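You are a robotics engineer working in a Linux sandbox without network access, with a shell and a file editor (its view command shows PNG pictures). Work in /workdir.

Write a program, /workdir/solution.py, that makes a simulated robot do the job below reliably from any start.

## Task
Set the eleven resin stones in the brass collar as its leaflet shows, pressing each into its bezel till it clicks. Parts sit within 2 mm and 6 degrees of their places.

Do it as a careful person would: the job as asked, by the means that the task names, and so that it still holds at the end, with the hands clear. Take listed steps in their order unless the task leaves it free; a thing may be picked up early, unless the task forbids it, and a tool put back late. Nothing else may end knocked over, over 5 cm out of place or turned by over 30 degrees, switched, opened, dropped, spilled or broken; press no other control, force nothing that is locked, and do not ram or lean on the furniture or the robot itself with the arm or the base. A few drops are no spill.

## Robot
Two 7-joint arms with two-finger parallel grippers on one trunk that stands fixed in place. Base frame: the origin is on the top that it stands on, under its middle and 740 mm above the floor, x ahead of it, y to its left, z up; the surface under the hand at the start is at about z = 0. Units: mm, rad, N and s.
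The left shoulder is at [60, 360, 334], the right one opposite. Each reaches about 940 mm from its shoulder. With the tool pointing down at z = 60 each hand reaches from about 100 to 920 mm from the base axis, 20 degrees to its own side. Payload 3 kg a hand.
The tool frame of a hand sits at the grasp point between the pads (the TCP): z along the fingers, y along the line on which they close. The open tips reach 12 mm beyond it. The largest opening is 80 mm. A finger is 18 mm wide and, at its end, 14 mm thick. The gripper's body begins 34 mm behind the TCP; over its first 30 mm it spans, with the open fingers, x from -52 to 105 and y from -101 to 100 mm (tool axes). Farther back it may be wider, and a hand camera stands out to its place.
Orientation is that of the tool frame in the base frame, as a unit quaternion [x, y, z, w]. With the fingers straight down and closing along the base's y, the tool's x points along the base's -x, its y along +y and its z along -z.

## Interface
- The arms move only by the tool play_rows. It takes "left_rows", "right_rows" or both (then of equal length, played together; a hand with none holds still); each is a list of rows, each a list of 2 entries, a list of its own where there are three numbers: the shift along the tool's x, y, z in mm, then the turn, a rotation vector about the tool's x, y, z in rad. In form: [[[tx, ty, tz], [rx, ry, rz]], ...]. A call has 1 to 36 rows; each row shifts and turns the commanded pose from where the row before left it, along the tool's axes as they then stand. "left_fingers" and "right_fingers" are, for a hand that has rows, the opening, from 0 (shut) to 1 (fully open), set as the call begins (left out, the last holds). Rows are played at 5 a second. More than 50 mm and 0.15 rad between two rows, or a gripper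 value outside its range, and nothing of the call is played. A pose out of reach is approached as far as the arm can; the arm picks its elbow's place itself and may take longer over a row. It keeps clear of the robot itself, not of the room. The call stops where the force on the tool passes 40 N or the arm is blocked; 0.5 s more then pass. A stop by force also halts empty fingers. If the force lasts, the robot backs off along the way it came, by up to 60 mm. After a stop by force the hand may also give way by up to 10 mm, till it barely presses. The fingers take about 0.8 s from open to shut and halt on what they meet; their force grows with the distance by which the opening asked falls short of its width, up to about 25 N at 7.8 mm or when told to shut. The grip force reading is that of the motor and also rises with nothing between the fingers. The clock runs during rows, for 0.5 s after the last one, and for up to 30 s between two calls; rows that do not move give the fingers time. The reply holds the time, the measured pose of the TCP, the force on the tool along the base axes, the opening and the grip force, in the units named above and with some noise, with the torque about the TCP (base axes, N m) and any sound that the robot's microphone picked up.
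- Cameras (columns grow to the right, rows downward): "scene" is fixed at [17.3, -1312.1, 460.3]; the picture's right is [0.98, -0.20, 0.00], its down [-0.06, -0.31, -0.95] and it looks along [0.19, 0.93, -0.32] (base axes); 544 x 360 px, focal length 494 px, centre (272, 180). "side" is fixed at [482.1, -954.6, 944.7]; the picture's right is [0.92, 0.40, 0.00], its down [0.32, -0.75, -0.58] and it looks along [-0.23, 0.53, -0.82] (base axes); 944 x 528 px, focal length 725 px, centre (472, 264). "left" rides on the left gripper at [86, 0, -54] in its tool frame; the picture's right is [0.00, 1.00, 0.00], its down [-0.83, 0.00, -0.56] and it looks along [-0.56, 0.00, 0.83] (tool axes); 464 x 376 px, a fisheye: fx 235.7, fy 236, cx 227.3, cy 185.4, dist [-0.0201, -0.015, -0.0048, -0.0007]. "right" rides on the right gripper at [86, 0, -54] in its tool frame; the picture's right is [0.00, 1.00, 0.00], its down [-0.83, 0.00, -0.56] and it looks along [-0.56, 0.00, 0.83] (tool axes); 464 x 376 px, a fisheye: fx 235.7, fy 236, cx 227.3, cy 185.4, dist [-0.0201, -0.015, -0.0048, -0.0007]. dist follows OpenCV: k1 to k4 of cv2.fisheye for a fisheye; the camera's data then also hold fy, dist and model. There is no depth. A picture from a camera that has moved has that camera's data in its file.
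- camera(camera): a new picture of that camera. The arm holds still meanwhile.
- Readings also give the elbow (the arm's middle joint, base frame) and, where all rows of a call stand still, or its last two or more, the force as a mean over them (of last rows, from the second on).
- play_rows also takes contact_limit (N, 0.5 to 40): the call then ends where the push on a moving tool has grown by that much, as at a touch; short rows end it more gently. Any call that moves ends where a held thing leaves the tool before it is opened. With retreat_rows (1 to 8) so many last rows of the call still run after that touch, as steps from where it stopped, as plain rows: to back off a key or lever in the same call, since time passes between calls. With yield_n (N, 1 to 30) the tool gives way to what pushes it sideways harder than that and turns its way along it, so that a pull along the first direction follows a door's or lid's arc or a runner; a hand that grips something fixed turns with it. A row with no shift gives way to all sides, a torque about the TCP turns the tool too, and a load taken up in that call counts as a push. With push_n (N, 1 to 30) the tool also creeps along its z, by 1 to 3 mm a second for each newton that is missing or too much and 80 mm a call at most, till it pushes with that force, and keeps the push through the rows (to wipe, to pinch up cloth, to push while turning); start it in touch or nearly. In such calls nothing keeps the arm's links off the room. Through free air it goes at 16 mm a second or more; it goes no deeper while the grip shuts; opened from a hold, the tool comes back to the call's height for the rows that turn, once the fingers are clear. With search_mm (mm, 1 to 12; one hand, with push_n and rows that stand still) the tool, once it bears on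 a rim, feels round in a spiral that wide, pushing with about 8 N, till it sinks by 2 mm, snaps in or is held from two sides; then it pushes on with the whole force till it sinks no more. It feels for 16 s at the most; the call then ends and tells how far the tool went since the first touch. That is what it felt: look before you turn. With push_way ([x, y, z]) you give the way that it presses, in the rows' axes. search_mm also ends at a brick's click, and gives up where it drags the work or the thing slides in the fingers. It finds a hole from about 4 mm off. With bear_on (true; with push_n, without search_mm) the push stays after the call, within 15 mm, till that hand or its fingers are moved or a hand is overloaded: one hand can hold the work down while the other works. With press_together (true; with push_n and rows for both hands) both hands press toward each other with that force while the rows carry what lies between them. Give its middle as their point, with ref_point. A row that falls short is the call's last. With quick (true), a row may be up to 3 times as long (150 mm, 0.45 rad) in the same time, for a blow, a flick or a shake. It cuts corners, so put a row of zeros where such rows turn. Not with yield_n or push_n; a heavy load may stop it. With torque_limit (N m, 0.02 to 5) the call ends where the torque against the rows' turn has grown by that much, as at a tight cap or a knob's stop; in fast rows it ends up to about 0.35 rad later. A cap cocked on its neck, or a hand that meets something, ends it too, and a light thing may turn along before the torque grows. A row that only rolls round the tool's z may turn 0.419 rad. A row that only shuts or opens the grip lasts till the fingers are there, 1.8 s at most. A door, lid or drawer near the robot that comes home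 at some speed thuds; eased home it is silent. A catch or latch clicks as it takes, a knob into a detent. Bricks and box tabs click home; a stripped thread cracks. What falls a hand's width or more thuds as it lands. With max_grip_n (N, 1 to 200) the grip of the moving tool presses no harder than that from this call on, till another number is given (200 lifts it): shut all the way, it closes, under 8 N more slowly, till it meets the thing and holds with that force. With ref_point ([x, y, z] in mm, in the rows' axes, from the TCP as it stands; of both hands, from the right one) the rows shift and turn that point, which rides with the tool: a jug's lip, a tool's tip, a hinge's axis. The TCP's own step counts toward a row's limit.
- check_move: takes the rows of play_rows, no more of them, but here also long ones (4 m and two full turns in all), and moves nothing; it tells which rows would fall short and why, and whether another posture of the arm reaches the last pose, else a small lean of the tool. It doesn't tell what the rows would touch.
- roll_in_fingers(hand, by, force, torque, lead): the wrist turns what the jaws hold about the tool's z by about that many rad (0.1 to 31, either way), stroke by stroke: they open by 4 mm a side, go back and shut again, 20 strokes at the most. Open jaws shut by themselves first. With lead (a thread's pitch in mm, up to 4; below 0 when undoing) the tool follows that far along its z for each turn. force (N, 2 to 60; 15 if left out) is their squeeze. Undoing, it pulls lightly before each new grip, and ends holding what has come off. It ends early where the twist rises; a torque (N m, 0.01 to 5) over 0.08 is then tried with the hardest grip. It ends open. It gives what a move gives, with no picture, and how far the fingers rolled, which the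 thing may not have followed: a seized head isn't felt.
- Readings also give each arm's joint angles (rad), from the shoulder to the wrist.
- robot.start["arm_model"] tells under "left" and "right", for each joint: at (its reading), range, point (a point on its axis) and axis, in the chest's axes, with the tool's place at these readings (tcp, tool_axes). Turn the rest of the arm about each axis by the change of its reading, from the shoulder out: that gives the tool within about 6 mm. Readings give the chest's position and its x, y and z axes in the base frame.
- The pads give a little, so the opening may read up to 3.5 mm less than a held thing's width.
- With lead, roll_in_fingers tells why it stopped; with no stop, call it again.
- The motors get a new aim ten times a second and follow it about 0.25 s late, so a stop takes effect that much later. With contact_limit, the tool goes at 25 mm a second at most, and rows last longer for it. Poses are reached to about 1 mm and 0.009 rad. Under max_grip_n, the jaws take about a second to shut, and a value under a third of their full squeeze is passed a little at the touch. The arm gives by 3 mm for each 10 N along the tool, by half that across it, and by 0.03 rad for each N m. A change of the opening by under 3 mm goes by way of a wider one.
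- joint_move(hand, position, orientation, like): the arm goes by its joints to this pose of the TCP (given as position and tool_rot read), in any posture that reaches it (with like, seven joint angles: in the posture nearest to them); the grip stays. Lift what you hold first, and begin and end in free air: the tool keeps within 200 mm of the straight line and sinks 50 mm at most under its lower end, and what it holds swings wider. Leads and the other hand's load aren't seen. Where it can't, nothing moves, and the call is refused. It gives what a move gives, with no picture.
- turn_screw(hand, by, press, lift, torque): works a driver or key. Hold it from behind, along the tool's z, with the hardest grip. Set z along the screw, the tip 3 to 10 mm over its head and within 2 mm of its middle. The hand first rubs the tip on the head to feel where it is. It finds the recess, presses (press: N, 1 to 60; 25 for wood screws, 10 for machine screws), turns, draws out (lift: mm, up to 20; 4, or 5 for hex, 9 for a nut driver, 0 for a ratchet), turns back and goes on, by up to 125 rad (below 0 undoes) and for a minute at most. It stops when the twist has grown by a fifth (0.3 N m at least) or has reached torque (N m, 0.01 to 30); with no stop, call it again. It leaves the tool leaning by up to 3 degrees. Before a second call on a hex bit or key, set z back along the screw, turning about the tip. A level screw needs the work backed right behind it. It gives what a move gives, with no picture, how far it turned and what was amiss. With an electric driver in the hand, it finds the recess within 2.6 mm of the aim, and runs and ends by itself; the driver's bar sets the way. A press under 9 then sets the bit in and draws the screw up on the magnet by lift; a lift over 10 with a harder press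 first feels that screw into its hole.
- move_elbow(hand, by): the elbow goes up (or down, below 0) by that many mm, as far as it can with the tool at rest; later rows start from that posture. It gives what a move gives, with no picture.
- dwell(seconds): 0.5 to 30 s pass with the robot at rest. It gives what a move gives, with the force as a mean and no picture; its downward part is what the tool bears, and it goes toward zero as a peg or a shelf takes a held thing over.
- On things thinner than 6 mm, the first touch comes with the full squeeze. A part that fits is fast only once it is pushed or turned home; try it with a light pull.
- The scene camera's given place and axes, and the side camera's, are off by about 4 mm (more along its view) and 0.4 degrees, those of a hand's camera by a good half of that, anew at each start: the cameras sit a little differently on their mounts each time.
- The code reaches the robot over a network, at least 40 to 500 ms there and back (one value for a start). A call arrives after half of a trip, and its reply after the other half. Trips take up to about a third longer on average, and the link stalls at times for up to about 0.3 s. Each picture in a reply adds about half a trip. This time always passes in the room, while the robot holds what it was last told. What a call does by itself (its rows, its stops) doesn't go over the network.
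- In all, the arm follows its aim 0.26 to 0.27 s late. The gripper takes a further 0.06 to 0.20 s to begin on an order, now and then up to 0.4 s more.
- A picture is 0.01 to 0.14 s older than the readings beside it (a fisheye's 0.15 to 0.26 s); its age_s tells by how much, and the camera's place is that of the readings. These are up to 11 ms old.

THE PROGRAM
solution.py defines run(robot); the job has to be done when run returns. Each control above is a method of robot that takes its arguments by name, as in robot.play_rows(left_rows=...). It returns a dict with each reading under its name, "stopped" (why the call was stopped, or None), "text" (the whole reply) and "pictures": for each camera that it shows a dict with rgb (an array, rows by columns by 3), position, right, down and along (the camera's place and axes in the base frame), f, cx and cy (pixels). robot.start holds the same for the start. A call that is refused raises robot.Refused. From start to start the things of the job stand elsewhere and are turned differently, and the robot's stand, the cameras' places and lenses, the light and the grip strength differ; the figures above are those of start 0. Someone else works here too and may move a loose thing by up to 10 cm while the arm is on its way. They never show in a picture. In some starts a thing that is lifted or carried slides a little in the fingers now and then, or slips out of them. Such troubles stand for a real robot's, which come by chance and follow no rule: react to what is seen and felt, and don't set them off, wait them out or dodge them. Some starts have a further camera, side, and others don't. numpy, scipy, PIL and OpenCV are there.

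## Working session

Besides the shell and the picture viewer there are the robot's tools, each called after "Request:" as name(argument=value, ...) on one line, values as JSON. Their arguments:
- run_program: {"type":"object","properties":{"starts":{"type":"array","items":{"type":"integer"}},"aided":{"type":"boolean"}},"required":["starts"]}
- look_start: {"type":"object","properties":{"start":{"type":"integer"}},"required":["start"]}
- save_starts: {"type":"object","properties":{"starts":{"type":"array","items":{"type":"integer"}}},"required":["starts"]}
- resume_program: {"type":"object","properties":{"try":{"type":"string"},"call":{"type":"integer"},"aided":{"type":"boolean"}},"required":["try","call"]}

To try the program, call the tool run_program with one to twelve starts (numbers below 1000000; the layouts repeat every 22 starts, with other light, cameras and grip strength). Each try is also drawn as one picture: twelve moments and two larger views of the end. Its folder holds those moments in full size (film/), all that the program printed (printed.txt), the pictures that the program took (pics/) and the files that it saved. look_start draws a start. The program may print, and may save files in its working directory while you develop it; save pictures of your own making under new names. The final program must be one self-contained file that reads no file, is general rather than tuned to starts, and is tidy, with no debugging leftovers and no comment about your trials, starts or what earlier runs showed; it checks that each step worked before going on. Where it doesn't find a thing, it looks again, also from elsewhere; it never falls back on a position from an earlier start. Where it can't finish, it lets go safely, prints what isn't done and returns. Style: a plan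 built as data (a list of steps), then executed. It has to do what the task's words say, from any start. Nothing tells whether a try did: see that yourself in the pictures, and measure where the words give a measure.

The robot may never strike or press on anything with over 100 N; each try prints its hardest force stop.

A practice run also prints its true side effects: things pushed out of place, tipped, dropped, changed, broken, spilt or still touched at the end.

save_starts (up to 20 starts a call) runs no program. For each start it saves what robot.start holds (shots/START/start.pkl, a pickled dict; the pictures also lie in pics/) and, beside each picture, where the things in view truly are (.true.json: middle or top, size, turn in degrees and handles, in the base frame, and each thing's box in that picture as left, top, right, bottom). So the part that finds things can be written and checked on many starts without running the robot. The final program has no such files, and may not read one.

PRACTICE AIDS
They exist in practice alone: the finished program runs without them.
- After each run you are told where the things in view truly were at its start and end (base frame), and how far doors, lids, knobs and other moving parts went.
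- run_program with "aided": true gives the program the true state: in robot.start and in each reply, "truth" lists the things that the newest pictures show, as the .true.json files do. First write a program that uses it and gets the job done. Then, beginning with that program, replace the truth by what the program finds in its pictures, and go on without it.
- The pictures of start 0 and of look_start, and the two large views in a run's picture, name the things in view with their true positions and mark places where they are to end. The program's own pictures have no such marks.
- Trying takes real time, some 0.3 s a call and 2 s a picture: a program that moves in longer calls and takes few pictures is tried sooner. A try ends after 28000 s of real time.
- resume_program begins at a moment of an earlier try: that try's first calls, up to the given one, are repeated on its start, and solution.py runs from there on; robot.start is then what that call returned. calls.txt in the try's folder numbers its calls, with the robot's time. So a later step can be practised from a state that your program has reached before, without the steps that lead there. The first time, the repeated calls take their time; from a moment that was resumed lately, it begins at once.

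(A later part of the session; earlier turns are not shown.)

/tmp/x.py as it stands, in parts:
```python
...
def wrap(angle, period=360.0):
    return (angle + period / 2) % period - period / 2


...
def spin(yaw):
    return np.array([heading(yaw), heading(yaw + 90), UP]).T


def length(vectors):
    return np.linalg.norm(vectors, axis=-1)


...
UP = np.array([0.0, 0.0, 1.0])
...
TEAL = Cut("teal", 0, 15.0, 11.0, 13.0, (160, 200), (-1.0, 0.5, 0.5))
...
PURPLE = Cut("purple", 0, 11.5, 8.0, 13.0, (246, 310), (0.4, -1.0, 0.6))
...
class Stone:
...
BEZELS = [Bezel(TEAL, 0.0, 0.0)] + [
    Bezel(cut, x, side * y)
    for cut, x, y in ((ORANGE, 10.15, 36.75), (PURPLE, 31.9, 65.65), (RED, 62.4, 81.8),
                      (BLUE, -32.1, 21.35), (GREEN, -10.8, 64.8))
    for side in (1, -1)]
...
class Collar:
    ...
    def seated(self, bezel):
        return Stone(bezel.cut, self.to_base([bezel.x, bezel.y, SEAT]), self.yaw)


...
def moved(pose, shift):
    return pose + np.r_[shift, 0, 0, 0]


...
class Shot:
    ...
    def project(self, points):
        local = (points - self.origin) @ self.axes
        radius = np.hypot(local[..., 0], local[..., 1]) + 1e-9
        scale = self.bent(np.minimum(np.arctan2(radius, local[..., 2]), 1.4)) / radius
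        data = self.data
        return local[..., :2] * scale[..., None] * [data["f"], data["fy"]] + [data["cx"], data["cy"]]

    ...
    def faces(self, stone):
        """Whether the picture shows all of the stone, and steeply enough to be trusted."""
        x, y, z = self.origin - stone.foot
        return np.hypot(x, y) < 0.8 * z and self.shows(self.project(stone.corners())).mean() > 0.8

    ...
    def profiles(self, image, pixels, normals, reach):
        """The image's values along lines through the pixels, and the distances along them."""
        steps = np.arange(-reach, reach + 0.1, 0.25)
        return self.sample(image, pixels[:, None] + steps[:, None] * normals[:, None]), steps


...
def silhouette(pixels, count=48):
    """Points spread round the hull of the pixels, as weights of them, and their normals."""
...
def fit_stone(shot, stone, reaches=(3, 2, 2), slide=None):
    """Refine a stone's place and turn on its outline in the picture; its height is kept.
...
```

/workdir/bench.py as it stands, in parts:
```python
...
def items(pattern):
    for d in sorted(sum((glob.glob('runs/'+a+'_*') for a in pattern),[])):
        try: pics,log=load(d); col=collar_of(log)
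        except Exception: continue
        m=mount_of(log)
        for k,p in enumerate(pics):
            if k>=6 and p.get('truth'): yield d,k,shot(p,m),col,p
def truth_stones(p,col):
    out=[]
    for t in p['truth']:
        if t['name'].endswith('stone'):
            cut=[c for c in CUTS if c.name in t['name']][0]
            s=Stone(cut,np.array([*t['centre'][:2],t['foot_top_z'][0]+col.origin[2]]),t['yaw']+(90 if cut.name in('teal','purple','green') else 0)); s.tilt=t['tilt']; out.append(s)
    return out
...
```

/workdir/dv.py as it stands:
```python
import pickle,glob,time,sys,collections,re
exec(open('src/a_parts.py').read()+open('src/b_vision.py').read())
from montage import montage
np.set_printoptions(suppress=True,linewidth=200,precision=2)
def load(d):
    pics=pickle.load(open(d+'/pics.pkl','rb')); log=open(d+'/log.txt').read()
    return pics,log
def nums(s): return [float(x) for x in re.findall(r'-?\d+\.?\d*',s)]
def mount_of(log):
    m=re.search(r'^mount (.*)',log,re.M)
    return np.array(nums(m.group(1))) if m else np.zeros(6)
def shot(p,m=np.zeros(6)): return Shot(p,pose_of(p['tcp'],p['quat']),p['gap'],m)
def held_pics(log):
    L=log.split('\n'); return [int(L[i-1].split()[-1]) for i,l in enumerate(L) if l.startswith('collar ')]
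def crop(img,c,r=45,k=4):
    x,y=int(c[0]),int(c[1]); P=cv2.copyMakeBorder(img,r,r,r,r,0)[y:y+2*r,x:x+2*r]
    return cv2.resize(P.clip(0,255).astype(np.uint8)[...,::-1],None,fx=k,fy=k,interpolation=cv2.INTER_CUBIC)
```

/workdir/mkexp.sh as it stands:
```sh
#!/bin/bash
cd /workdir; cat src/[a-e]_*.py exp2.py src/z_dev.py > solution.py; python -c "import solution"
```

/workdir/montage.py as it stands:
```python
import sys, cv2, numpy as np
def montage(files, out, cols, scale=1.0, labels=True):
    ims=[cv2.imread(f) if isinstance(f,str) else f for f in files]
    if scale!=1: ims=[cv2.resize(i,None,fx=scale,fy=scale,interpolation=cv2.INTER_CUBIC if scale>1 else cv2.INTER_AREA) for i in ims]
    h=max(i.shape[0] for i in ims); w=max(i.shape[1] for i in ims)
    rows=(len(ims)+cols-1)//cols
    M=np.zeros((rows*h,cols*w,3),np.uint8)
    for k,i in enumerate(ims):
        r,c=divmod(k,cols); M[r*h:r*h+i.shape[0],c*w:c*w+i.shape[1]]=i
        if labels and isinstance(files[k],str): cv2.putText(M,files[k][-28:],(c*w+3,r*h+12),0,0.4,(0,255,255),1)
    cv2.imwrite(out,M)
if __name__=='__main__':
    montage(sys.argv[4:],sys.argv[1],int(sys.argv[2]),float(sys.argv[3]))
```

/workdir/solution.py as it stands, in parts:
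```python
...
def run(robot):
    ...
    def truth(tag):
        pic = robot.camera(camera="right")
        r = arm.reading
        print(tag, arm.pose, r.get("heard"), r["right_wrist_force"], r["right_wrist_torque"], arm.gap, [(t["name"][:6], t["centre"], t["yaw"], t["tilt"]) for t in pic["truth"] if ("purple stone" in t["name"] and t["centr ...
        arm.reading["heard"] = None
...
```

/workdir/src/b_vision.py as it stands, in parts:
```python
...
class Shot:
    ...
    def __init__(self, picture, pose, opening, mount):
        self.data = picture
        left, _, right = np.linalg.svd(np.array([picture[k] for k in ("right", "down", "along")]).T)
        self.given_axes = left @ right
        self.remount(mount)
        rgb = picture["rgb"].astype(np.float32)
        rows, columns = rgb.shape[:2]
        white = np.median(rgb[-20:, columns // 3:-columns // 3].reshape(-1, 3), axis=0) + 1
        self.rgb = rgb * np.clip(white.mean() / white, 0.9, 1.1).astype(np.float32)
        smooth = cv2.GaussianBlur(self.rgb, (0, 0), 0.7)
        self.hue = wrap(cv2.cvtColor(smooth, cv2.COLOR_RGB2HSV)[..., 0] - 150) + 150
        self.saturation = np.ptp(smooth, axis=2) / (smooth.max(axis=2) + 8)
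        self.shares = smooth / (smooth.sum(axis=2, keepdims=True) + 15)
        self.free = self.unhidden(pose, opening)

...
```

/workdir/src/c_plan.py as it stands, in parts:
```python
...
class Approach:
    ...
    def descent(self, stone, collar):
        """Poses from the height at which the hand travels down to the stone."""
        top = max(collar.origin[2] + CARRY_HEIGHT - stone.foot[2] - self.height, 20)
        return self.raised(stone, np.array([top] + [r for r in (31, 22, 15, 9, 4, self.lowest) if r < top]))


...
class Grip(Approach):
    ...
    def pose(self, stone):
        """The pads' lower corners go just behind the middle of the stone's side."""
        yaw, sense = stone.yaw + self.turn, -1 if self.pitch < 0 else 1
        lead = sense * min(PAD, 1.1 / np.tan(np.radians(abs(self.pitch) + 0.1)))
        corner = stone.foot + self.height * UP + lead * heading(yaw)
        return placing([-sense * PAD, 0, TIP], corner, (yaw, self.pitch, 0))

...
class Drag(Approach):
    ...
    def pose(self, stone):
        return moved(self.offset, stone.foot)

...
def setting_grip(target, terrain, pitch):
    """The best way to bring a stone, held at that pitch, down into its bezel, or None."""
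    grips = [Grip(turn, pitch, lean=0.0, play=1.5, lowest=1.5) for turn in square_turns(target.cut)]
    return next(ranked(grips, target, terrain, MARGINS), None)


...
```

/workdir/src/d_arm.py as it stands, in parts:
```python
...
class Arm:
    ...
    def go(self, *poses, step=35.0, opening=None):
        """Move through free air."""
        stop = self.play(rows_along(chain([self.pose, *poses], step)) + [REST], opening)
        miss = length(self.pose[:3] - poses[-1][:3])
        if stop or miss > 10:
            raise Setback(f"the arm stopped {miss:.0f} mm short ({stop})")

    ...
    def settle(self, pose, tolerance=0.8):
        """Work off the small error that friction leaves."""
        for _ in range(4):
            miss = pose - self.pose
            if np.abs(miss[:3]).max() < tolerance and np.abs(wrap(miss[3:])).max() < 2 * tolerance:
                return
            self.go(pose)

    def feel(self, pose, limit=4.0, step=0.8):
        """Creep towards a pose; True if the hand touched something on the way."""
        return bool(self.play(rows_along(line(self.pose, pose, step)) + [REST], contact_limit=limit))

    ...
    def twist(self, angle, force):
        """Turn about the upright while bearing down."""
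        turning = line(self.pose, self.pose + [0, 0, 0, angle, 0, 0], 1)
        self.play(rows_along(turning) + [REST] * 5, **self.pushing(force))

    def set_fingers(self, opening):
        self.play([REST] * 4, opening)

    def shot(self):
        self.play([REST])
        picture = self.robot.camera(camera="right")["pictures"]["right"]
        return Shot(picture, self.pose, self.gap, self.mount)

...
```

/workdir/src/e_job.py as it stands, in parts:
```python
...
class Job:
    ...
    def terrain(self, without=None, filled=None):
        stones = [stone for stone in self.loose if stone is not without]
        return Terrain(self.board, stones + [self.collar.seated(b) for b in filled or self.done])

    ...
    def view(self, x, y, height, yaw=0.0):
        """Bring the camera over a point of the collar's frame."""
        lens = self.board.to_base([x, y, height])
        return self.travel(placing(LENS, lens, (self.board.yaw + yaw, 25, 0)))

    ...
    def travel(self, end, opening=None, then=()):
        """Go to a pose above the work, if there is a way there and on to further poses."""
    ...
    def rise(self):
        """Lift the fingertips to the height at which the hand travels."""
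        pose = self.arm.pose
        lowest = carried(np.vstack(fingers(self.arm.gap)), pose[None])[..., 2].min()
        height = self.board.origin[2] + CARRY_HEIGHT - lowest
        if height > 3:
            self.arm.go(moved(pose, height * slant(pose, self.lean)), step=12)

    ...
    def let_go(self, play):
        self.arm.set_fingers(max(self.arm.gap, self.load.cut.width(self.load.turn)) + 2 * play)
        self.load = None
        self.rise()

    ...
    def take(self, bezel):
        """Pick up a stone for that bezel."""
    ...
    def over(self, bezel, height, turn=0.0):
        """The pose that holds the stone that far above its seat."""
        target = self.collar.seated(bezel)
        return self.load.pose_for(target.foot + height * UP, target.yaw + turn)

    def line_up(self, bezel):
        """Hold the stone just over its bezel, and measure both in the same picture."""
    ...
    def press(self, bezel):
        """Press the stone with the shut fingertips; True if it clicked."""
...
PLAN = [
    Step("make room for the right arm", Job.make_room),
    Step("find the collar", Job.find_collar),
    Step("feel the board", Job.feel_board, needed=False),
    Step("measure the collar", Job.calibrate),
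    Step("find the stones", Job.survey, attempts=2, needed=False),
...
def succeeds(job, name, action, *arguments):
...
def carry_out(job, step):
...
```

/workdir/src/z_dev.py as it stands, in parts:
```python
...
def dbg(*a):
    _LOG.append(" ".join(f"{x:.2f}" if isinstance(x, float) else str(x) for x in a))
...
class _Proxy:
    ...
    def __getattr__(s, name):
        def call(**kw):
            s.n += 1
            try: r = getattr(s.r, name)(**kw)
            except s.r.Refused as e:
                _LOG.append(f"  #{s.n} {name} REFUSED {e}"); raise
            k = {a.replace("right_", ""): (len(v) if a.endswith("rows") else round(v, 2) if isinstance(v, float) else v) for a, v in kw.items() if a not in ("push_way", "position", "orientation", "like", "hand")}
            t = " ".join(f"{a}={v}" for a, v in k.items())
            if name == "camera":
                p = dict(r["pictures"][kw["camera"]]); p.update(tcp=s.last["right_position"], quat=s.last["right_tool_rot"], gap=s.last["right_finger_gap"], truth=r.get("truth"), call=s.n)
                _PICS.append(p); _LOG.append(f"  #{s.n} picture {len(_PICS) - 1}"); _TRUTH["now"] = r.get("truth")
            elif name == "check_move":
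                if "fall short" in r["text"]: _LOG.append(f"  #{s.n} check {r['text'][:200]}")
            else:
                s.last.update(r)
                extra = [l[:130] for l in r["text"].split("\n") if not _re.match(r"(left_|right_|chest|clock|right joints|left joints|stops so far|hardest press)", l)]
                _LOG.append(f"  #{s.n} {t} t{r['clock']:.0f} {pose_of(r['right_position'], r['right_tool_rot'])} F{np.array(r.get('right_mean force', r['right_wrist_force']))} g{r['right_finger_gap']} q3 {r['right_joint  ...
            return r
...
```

```bash
cd /workdir && cat > exp2.py <<'E'


def run(robot):
    job = Job(robot); arm = job.arm
    for step in PLAN[:5]:
        carry_out(job, step)
    for bezel, off in ((BEZELS[3], 8), (BEZELS[4], -7), (BEZELS[0], 6.5)):
        def truth(tag):
            heard = arm.reading.get("heard"); arm.reading["heard"] = None
            F, M = arm.reading["right_wrist_force"], arm.reading["right_wrist_torque"]
            arm.shot(); T = _TRUTH["now"]; tg = job.collar.seated(bezel).foot
            s = [t for t in T if t["name"].endswith("stone") and length(np.array(t["centre"]) - tg) < 14]
            c = [t for t in T if "brass" in t["name"]]
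            dbg("EXP", bezel, tag, len(_PICS) - 1, "yaw", arm.pose[3], heard, F, M, arm.gap, [(t["centre"], t["yaw"], t["tilt"]) for t in s + c])
            return wrap(s[0]["yaw"] - c[0]["yaw"], 180) if s and c else 0.0
        try:
            job.take(bezel)
            target, load = job.collar.seated(bezel), job.load
            setting = setting_grip(target, job.terrain(), load.grip.pitch)
            job.load = replace(load, grip=replace(load.grip, turn=setting.turn), turn=load.turn - load.grip.turn + setting.turn + off)
            job.travel(setting.descent(target, job.board)[0]); job.lean = 0.0
            try: job.line_up(bezel)
            except Setback: pass
            arm.settle(job.over(bezel, 5), 0.55)
            arm.feel(job.over(bezel, -1.5), limit=1.5, step=0.3); dbg("EXP height", arm.pose[2] - job.over(bezel, 0)[2]); truth("touch")
            for f in (2, 3, 4, 6, 9, 12):
                c = arm.clicks
                arm.twist(0, f); dbg("EXP push", f, arm.pose[2] - job.over(bezel, 0)[2], arm.clicks - c)
                if arm.clicks > c: break
            truth("pushed")
            grip_pose = arm.pose
            job.let_go(1.5); job.done.append(bezel); err = truth("released")
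            arm.set_fingers(80)
            for yaw in (0, 50, -50):
                for h in (130, 170):
                    if job.view(bezel.x, bezel.y, h, yaw): truth(f"view{yaw}/{h}")
            job.travel(moved(grip_pose, 25 * UP), opening=bezel.cut.b * 2 + 4)
            arm.go(moved(grip_pose, 5 * UP)); arm.settle(moved(grip_pose, 1.0 * UP)); arm.set_fingers(0); truth("regrip")
            for k in range(3):
                arm.twist(-err / 2, 8.0); truth("twist")
            arm.set_fingers(bezel.cut.b * 2 + 3); truth("open")
            job.rise(); truth("up")
            if job.press(bezel): dbg("EXP clicked again")
            truth("pressed")
        except Setback as e:
            print(e); succeeds(job, "recover", Job.recover)
E
./mkexp.sh
```

```text
(no output)
```

Request:
run_program(starts=[28], aided=true)

```text
start 28: the program ran to its end; ended at 309 s after 253 calls; force stops 0; side effects: none; picture: runs/023_start28/film.png
truly, at the start (base frame, mm): oval teal stone middle [362.0, -638.0, 6.0], turned -40.0 degrees; square orange stone middle [147.0, -230.0, 6.0], turned -84.0 degrees; square orange stone middle [309.0, -591.0, 6.0], turned -143.0 degrees; oval purple stone middle [334.0, -541.0, 6.0], turned -53.0 degrees; oval purple stone middle [248.0, -216.0, 6.0], turned -170.0 degrees; round red stone middle [205.0, -519.0, 6.0], turned -114.0 degrees; round red stone middle [402.0, -192.0, 6.0], turned -74.0 degrees; round blue stone middle [180.0, -349.0, 6.0], turned -100.0 degrees; round blue stone middle [179.0, -578.0, 6.0], turned -110.0 degrees; six-sided green stone middle [354.0, -236.0, 6.0], turned -63.0 degrees; six-sided green stone middle [290.0, -163.0, 6.0], turned -51.0 degrees; vial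 stopper middle [95.0, -814.0, 9.0], turned 90.0 degrees; orange bead vial middle [170.0, -785.0, 23.0], turned -90.0 degrees; vial stopper middle [95.0, -870.0, 9.0], turned 90.0 degrees; green bead vial middle [170.0, -845.0, 23.0], turned -90.0 degrees; teal bead vial middle [230.0, -785.0, 23.0], turned -90.0 degrees
truly, at the end (base frame, mm): oval teal stone middle [301.0, -390.0, 30.0], turned -87.0 degrees; square orange stone middle [147.0, -230.0, 6.0], turned -84.0 degrees; square orange stone middle [309.0, -591.0, 6.0], turned -143.0 degrees; oval purple stone middle [332.0, -456.0, 30.0], turned -95.0 degrees; oval purple stone middle [197.0, -159.0, 6.0], turned -172.0 degrees; round red stone middle [205.0, -519.0, 6.0], turned -114.0 degrees; round red stone middle [402.0, -192.0, 6.0], turned -74.0 degrees; round blue stone middle [180.0, -349.0, 6.0], turned -100.0 degrees; round blue stone middle [179.0, -578.0, 6.0], turned -110.0 degrees; six-sided green stone middle [354.0, -236.0, 6.0], turned -63.0 degrees; six-sided green stone middle [290.0, -163.0, 6.0], turned -51.0 degrees; brass collar middle [358.0, -390.0, 23.0], turned -91.0 degrees; collar leaflet middle [591.0, -424.0, 133.0], turned -92.0 degrees; loom leaflet middle [614.0, 205.0, 133.0], turned -90.0 degrees; comb bar middle [365.0, -50.0, 10.0], turned -90.0 degrees; loom cheek middle [264.0, -14.0, 26.0], turned -86.0 degrees
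the purple stone is not where it was
```

```bash
cd /workdir && grep -h -E "^EXP|pop" runs/023_start28/log.txt | grep -v view | cut -c1-190
```

```text
EXP height 0.80
EXP right purple touch 18 yaw -6.43 snap [1.1, 0.1, -1.7] [-0.06, -0.02, 0.01] 13.20 [([332.0, -455.0, 30.0], -97.0, 1), ([357.0, -389.0, 23.0], -90.0, 0)]
EXP push 2 0.20 0
EXP push 3 0.20 0
EXP push 4 0.20 0
EXP push 6 0.20 0
EXP push 9 0.20 0
EXP push 12 0.20 0
EXP right purple pushed 19 yaw -6.45 None [-3.7, 0.1, 10.4] [0.0, 0.05, 0.0] 13.20 [([332.0, -455.0, 30.0], -97.0, 1), ([357.0, -390.0, 23.0], -90.0, 0)]
EXP right purple released 20 yaw -6.46 None [-0.1, 0.4, -0.1] [0.0, 0.01, 0.0] 19.30 [([332.0, -455.0, 30.0], -97.0, 0), ([357.0, -390.0, 23.0], -90.0, 0)]
  #143 rows=4 fingers=0.0 t192 [ 328.6 -454.1   45.2   -6.6   24.7    0.1] F[ 0.1  0.1 -0.1] g14.2 q3 -0.2 heard: pop
EXP right purple regrip 27 yaw -6.59 pop [0.4, 0.6, -0.1] [0.01, 0.0, 0.04] 14.20 [([332.0, -455.0, 30.0], -96.0, 0), ([357.0, -389.0, 23.0], -90.0, 0)]
EXP right purple twist 28 yaw -3.28 snap [-2.0, -1.3, 6.6] [0.03, 0.02, -0.05] 14.10 [([332.0, -454.0, 30.0], -95.0, 0), ([357.0, -389.0, 23.0], -90.0, 0)]
EXP right purple twist 29 yaw 0.34 None [-2.0, 0.6, 7.3] [0.01, -0.02, -0.12] 14.10 [([332.0, -454.0, 30.0], -95.0, 0), ([357.0, -389.0, 23.0], -90.0, 0)]
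EXP right purple twist 30 yaw 3.53 None [-1.4, 0.4, 7.7] [0.03, 0.01, -0.21] 14.20 [([333.0, -455.0, 30.0], -95.0, 0), ([357.0, -389.0, 23.0], -90.0, 0)]
  #155 rows=4 fingers=0.24 t203 [ 328.6 -454.8   45.     3.5   24.7   -0. ] F[ 0.  -0.1  0.2] g19.1 q3 -0.2 heard: pop
EXP right purple open 31 yaw 3.53 pop [0.5, 1.2, -0.3] [0.0, 0.01, 0.01] 19.10 [([333.0, -455.0, 30.0], -95.0, 0), ([358.0, -389.0, 23.0], -90.0, 0)]
EXP right purple up 32 yaw 4.00 None [0.1, -0.3, -1.3] [0.0, 0.0, -0.03] 19.10 [([333.0, -455.0, 30.0], -95.0, 0), ([358.0, -389.0, 23.0], -90.0, 0)]
EXP clicked again
EXP right purple pressed 33 yaw 4.00 snap [-0.4, 0.4, 0.9] [0.0, 0.0, 0.0] 0.00 [([333.0, -454.0, 30.0], -95.0, 0), ([358.0, -389.0, 23.0], -90.0, 0)]
EXP height 2.49
EXP middle teal touch 36 yaw 6.48 None [1.0, -0.1, -0.6] [-0.01, 0.0, 0.01] 20.10 [([299.0, -389.0, 32.0], -83.0, 0), ([357.0, -390.0, 23.0], -91.0, 0)]
EXP push 2 2.19 0
EXP push 3 1.89 0
EXP push 4 1.89 0
EXP push 6 0.49 1
EXP middle teal pushed 37 yaw 6.46 snap [4.1, 0.0, 4.0] [0.05, -0.09, -0.02] 20.10 [([300.0, -389.0, 30.0], -83.0, 0), ([357.0, -389.0, 23.0], -90.0, 0)]
EXP middle teal released 38 yaw 6.46 None [-0.1, 0.0, 0.6] [0.02, 0.0, 0.0] 25.30 [([300.0, -389.0, 30.0], -83.0, 0), ([357.0, -389.0, 23.0], -90.0, 0)]
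  #230 rows=4 fingers=0.0 t285 [ 296.8 -389.6   45.     6.8   24.8   -0. ] F[0.3 0.3 0.1] g20.0 q3 -0.1 heard: pop
EXP middle teal regrip 45 yaw 6.82 pop [0.8, 0.1, -0.8] [0.0, 0.01, -0.04] 20.00 [([300.0, -389.0, 30.0], -84.0, 0), ([357.0, -389.0, 23.0], -90.0, 0)]
EXP middle teal twist 46 yaw 3.37 snap [-2.5, -0.2, 7.3] [0.07, 0.0, 0.14] 20.00 [([300.0, -389.0, 30.0], -85.0, 0), ([357.0, -389.0, 23.0], -90.0, 0)]
EXP middle teal twist 47 yaw 0.17 None [-1.9, 2.3, 8.4] [0.07, -0.04, 0.16] 19.90 [([301.0, -390.0, 30.0], -85.0, 0), ([357.0, -390.0, 23.0], -91.0, 0)]
EXP middle teal twist 48 yaw -3.02 None [-0.2, 2.3, 6.1] [0.0, 0.04, 0.27] 20.10 [([301.0, -390.0, 30.0], -86.0, 0), ([358.0, -390.0, 23.0], -91.0, 0)]
  #242 rows=4 fingers=0.31 t296 [ 296.3 -389.4   44.7   -3.1   24.9    0.4] F[-0.1  0.2 -0.1] g24.9 q3 -0.1 heard: pop
EXP middle teal open 49 yaw -3.13 pop [0.0, -1.5, 0.3] [0.02, 0.0, -0.02] 24.90 [([301.0, -390.0, 30.0], -87.0, 0), ([357.0, -390.0, 23.0], -91.0, 0)]
EXP middle teal up 50 yaw -3.61 None [0.3, 0.1, -0.7] [0.02, -0.01, -0.03] 24.90 [([301.0, -390.0, 30.0], -87.0, 0), ([357.0, -390.0, 23.0], -91.0, 0)]
EXP clicked again
EXP middle teal pressed 51 yaw -3.62 snap [0.0, -0.7, -0.2] [-0.03, 0.01, -0.02] 0.00 [([301.0, -390.0, 30.0], -87.0, 0), ([358.0, -390.0, 23.0], -91.0, 0)]
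```

```bash
cd /workdir && cat > /tmp/v4.py <<'E'
import sys; sys.argv=['x']
__name__='b'
exec(open('bench.py').read())
D=[]
for d,k,s,col,p in items(['016','013','021','023']):
    if p['gap']<8: continue
    for t in truth_stones(p,col):
        if t.cut.period==180 and t.tilt<2 and s.faces(t) and length(t.foot-p['tcp'])>30 and (t.foot[2]<3 or 22<t.foot[2]<26):
            px=s.project(t.foot+[0,0,6]); x,y=px.astype(int)
            D.append((d[5:],k,t.cut.name,t.foot,t.yaw,{a:v for a,v in p.items() if a!='truth'},mount_of(open(d+'/log.txt').read())))
print(len(D)); pickle.dump(D,open('/tmp/ovals.pkl','wb'))
E
OMP_NUM_THREADS=1 python3 /tmp/v4.py; cat > ov.py <<'E'
exec(open('dv.py').read())
D=pickle.load(open('/tmp/ovals.pkl','rb')); rng=np.random.default_rng(0); O=[]
for d,k,name,foot,yaw,p,m in D:
    s=shot(p,m); cut=TEAL if name=='teal' else PURPLE; t=Stone(cut,foot,yaw); v=s.origin-foot
    for a in ('shares','hue','saturation','free'): pass
    del s.shares,s.hue,s.saturation
    O.append(dict(d=d,k=k,s=s,t=t,ob=np.degrees(np.arctan2(length(v[:2]),v[2])),dist=length(v),seated=foot[2]>20,g=Stone(cut,foot+[*rng.uniform(-1,1,2),0],yaw+rng.uniform(-6,6))))
def report(f,tag=''):
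    E=np.array([(wrap((r:=f(o)).yaw-o['t'].yaw,180),r.match) for o in O]); e=E[:,0]
    ob=np.array([o['ob'] for o in O]); dist=np.array([o['dist'] for o in O]); se=np.array([o['seated'] for o in O]); pu=np.array([o['t'].cut is PURPLE for o in O])
    print(tag)
    for nm,a in (('pu mat',pu&~se),('te mat',~pu&~se),('pu seat',pu&se),('te seat',~pu&se)):
        s=nm
        for dn,dd in (('near',dist<200),('far',dist>=200)):
            for lo,hi in ((0,12),(12,24),(24,45)):
                m=a&dd&(ob>=lo)&(ob<hi)
                if m.sum(): s+=f" |{dn}{lo} n{m.sum()} {np.percentile(abs(e[m]),[50,90,100]).round(1)}"
        print(s.replace('  ',' '),flush=True)
    return E
if sys.argv[1:]==['1']: report(lambda o:fit_stone(o['s'],o['g']))
E
OMP_NUM_THREADS=1 python3 ov.py 1
```

```text
568

pu mat |near0 n45 [1.8 4. 6.9] |near12 n132 [1.8 6. 9.8] |near24 n65 [ 2.5 6.3 10.4] |far0 n45 [1.9 4.3 6.5] |far12 n24 [ 2.  9.7 13.7] |far24 n61 [ 5.5 7.9 18.9]
te mat |near0 n18 [1.1 2.6 3.2] |near12 n26 [2.2 4.2 8.2] |near24 n38 [ 2.6 5.1 16.6] |far0 n2 [1.5 1.9 2. ] |far12 n23 [3.8 5. 5.6] |far24 n6 [3.2 5.7 5.8]
pu seat |near0 n8 [ 1.8 4.8 10.9] |near12 n9 [2.5 4.9 6.2] |near24 n10 [2.9 6.5 8.9] |far12 n4 [2. 2.6 2.7]
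te seat |near0 n15 [1.3 3.6 6.6] |near12 n1 [9.4 9.4 9.4] |near24 n12 [1.8 4.2 5.2] |far0 n8 [0.9 1.8 2. ] |far24 n16 [0.6 2.6 3. ]
```

```bash
cd /workdir && cat > ov2.py <<'E'
import sys; A=sys.argv[1:]; sys.argv=['x']
exec(open('ov.py').read())
def fit2(shot,stone,gamma=2.2,w=None,frac=0.5,win=9,reaches=(3,2,2),loss='cauchy',fs=0.4,lum=0,ret=False):
    corners=stone.cut.corners()
    c0=shot.project(stone.foot+[0,0,6]).astype(int); lo=np.maximum(c0-60,0)
    rgb=shot.rgb[lo[1]:c0[1]+60,lo[0]:c0[0]+60]
    lin=(rgb/255)**gamma
    wt=np.array(stone.cut.tint if w is None else np.array(w)*(1 if stone.cut is PURPLE else -1),np.float32)
    tint=lin@wt; share=(rgb@np.array(stone.cut.tint,np.float32))/(rgb.sum(2)+15)
    def changed(c): return Stone(stone.cut,stone.foot+[*c[:2],0],stone.yaw+c[2])
    def pixels_at(c):
        t=changed(c); return shot.project(corners@spin(t.yaw).T+t.foot)-lo
    def misses(c):
        gaps=((weights@pixels_at(c)-edges)*normals).sum(1)+c[3]
        return np.r_[gaps[sharp],c*[0.01,0.01,0.02,0.1]]
    c=np.zeros(4)
    for reach in reaches:
        weights,normals=silhouette(pixels_at(c))
        expected=weights@pixels_at(c)+c[3]*normals
        sh,steps=shot.profiles(share,expected,normals,reach+4.5)
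        values=shot.profiles(tint,expected,normals,reach+4.5)[0]
        fall=-gaussian_filter1d(sh,3,axis=1,order=1)[:,18:-18]
        st=fall.argmax(1)+18
        window=np.take_along_axis(values,st[:,None]+np.arange(-win,win+1),axis=1)
        first,last=window[:,:3].mean(1),window[:,-3:].mean(1)
        s=(window-last[:,None])/(first-last+1e-9)[:,None]
        s=np.clip(s,0,1) if frac==0.5 else np.clip(s/(2*frac),0,1)
        edges=expected+(steps[st]+(s.sum(1)-window.shape[1]/2)*0.25)[:,None]*normals
        sharp=fall.max(1)>0.004
        c=least_squares(misses,c,loss=loss,f_scale=fs).x
    r=replace(changed(c),match=(np.abs(misses(c)[:-4])<0.8).sum()/len(sharp))
    return (r,edges+lo) if ret else r
O=[o for o in O if o['dist']<200 and o['ob']<30]
def rep(**k):
    E=np.array([wrap(fit2(o['s'],o['g'],**k).yaw-o['t'].yaw,180) for o in O]); s=str(k)
    se=np.array([o['seated'] for o in O]); pu=np.array([o['t'].cut is PURPLE for o in O]); ob=np.array([o['ob'] for o in O])
    for nm,a in (('pu',pu&~se),('pu0',pu&~se&(ob<12)),('te',~pu&~se),('puS',pu&se),('teS',~pu&se)): s+=f" |{nm} {np.percentile(abs(E[a]),[50,90,100]).round(1)}"
    print(s.replace('  ',' '),flush=True); return E
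if A==['1']:
    rep(gamma=1.0); rep(); rep(frac=0.25); rep(win=13); rep(fs=1.0)
if A==['2']:
    rep(w=(0.33,-0.55,0.22)); rep(gamma=1.5); rep(gamma=1.0,frac=0.25); rep(gamma=1.0,fs=1.0); rep(win=6)
E
export OMP_NUM_THREADS=1; python3 ov2.py 1 > /tmp/o1 & python3 ov2.py 2 > /tmp/o2; wait; cat /tmp/o1 /tmp/o2
```

```text
{'gamma': 1.0} |pu [ 1.8 5.7 10.9] |pu0 [1.8 4. 6. ] |te [ 1.8 3.9 10.9] |puS [ 2.1 5.7 10.7] |teS [1.7 4.2 9.1]
{} |pu [ 1.5 4.8 10.7] |pu0 [1.4 3.2 4.9] |te [ 1.5 3.8 11.7] |puS [ 2.2 6.5 10.6] |teS [1.6 3.3 4.2]
{'frac': 0.25} |pu [1.3 4.7 9.5] |pu0 [1.4 3.3 5.5] |te [ 1.2 4.5 12. ] |puS [ 2.  5.3 11.3] |teS [1.7 3.8 4.1]
{'win': 13} |pu [1.5 4.5 9. ] |pu0 [1.5 3.5 5.8] |te [ 1.1 4.6 12.8] |puS [ 1.7 6.6 11.5] |teS [1. 3.5 5.2]
{'fs': 1.0} |pu [1.4 6.2 9.3] |pu0 [1.4 3.1 4.9] |te [ 1.3 4.7 12.2] |puS [ 1.8 6.7 12.6] |teS [1.5 2.9 3.7]
{'w': (0.33, -0.55, 0.22)} |pu [ 1.5 4.8 10.7] |pu0 [1.5 3.2 4.7] |te [ 1.6 4.8 11. ] |puS [1.7 4.9 6.3] |teS [1.8 3.4 8.3]
{'gamma': 1.5} |pu [ 1.7 4.9 10.5] |pu0 [1.7 3.6 4.9] |te [ 1.6 3.7 11.2] |puS [ 1.5 6.2 11. ] |teS [1.2 3.2 5. ]
{'gamma': 1.0, 'frac': 0.25} |pu [ 1.7 5.3 11.6] |pu0 [1.8 4. 6.3] |te [ 1.8 4.2 11.1] |puS [1.9 4.9 6.8] |teS [1.5 4.1 6.6]
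{'gamma': 1.0, 'fs': 1.0} |pu [ 1.7 6.7 10.2] |pu0 [ 1.7 3.7 10.2] |te [ 1.9 4.6 11.4] |puS [ 1.8 6.3 12.1] |teS [1.9 4. 6.8]
{'win': 6} |pu [ 1.7 5.8 11.1] |pu0 [1.9 4.1 5.5] |te [ 1.8 4.7 11.3] |puS [ 2.  5.3 10.5] |teS [1.6 3.4 6. ]
```

```bash
cd /workdir && cat > /tmp/v5.py <<'E'
exec(open('ov2.py').read())
R=[]
for o in O:
    r,edges=fit2(o['s'],o['g'],w=(0.33,-0.55,0.22),win=11,ret=True); R.append((wrap(r.yaw-o['t'].yaw,180),o,r,edges))
R.sort(key=lambda r:-abs(r[0])); out=[]; seen=set()
for e,o,r,edges in R:
    key=(o['d'],round(o['t'].foot[0]/5),round(o['t'].foot[1]/5))
    if key in seen: continue
    seen.add(key)
    px=o['s'].project(r.foot+[0,0,6]); k=5; Rr=27
    im=crop(o['s'].rgb*1.4,px,Rr,k).copy(); og=px.astype(int)-Rr
    t=replace(o['t'],foot=r.foot); hull=cv2.convexHull(((o['s'].project(t.corners())-og+0.5)*k).astype(np.int32)); cv2.polylines(im,[hull],True,(0,0,255),1)
    for q in edges: cv2.circle(im,tuple(((q-og+0.5)*k).astype(int)),1,(0,255,0),-1)
    cv2.putText(im,f"{o['d'][1:3]}-{o['d'][-2:]} ob{o['ob']:.0f} e{e:.1f} m{r.match:.2f}",(3,14),0,0.5,(0,255,255),1); out.append(im)
    if len(out)==15: break
cv2.imwrite('v/a.png',np.vstack([np.hstack(out[i:i+5]) for i in range(0,15,5)]))
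E
OMP_NUM_THREADS=1 python3 /tmp/v5.py
```

```text
(no output)
```

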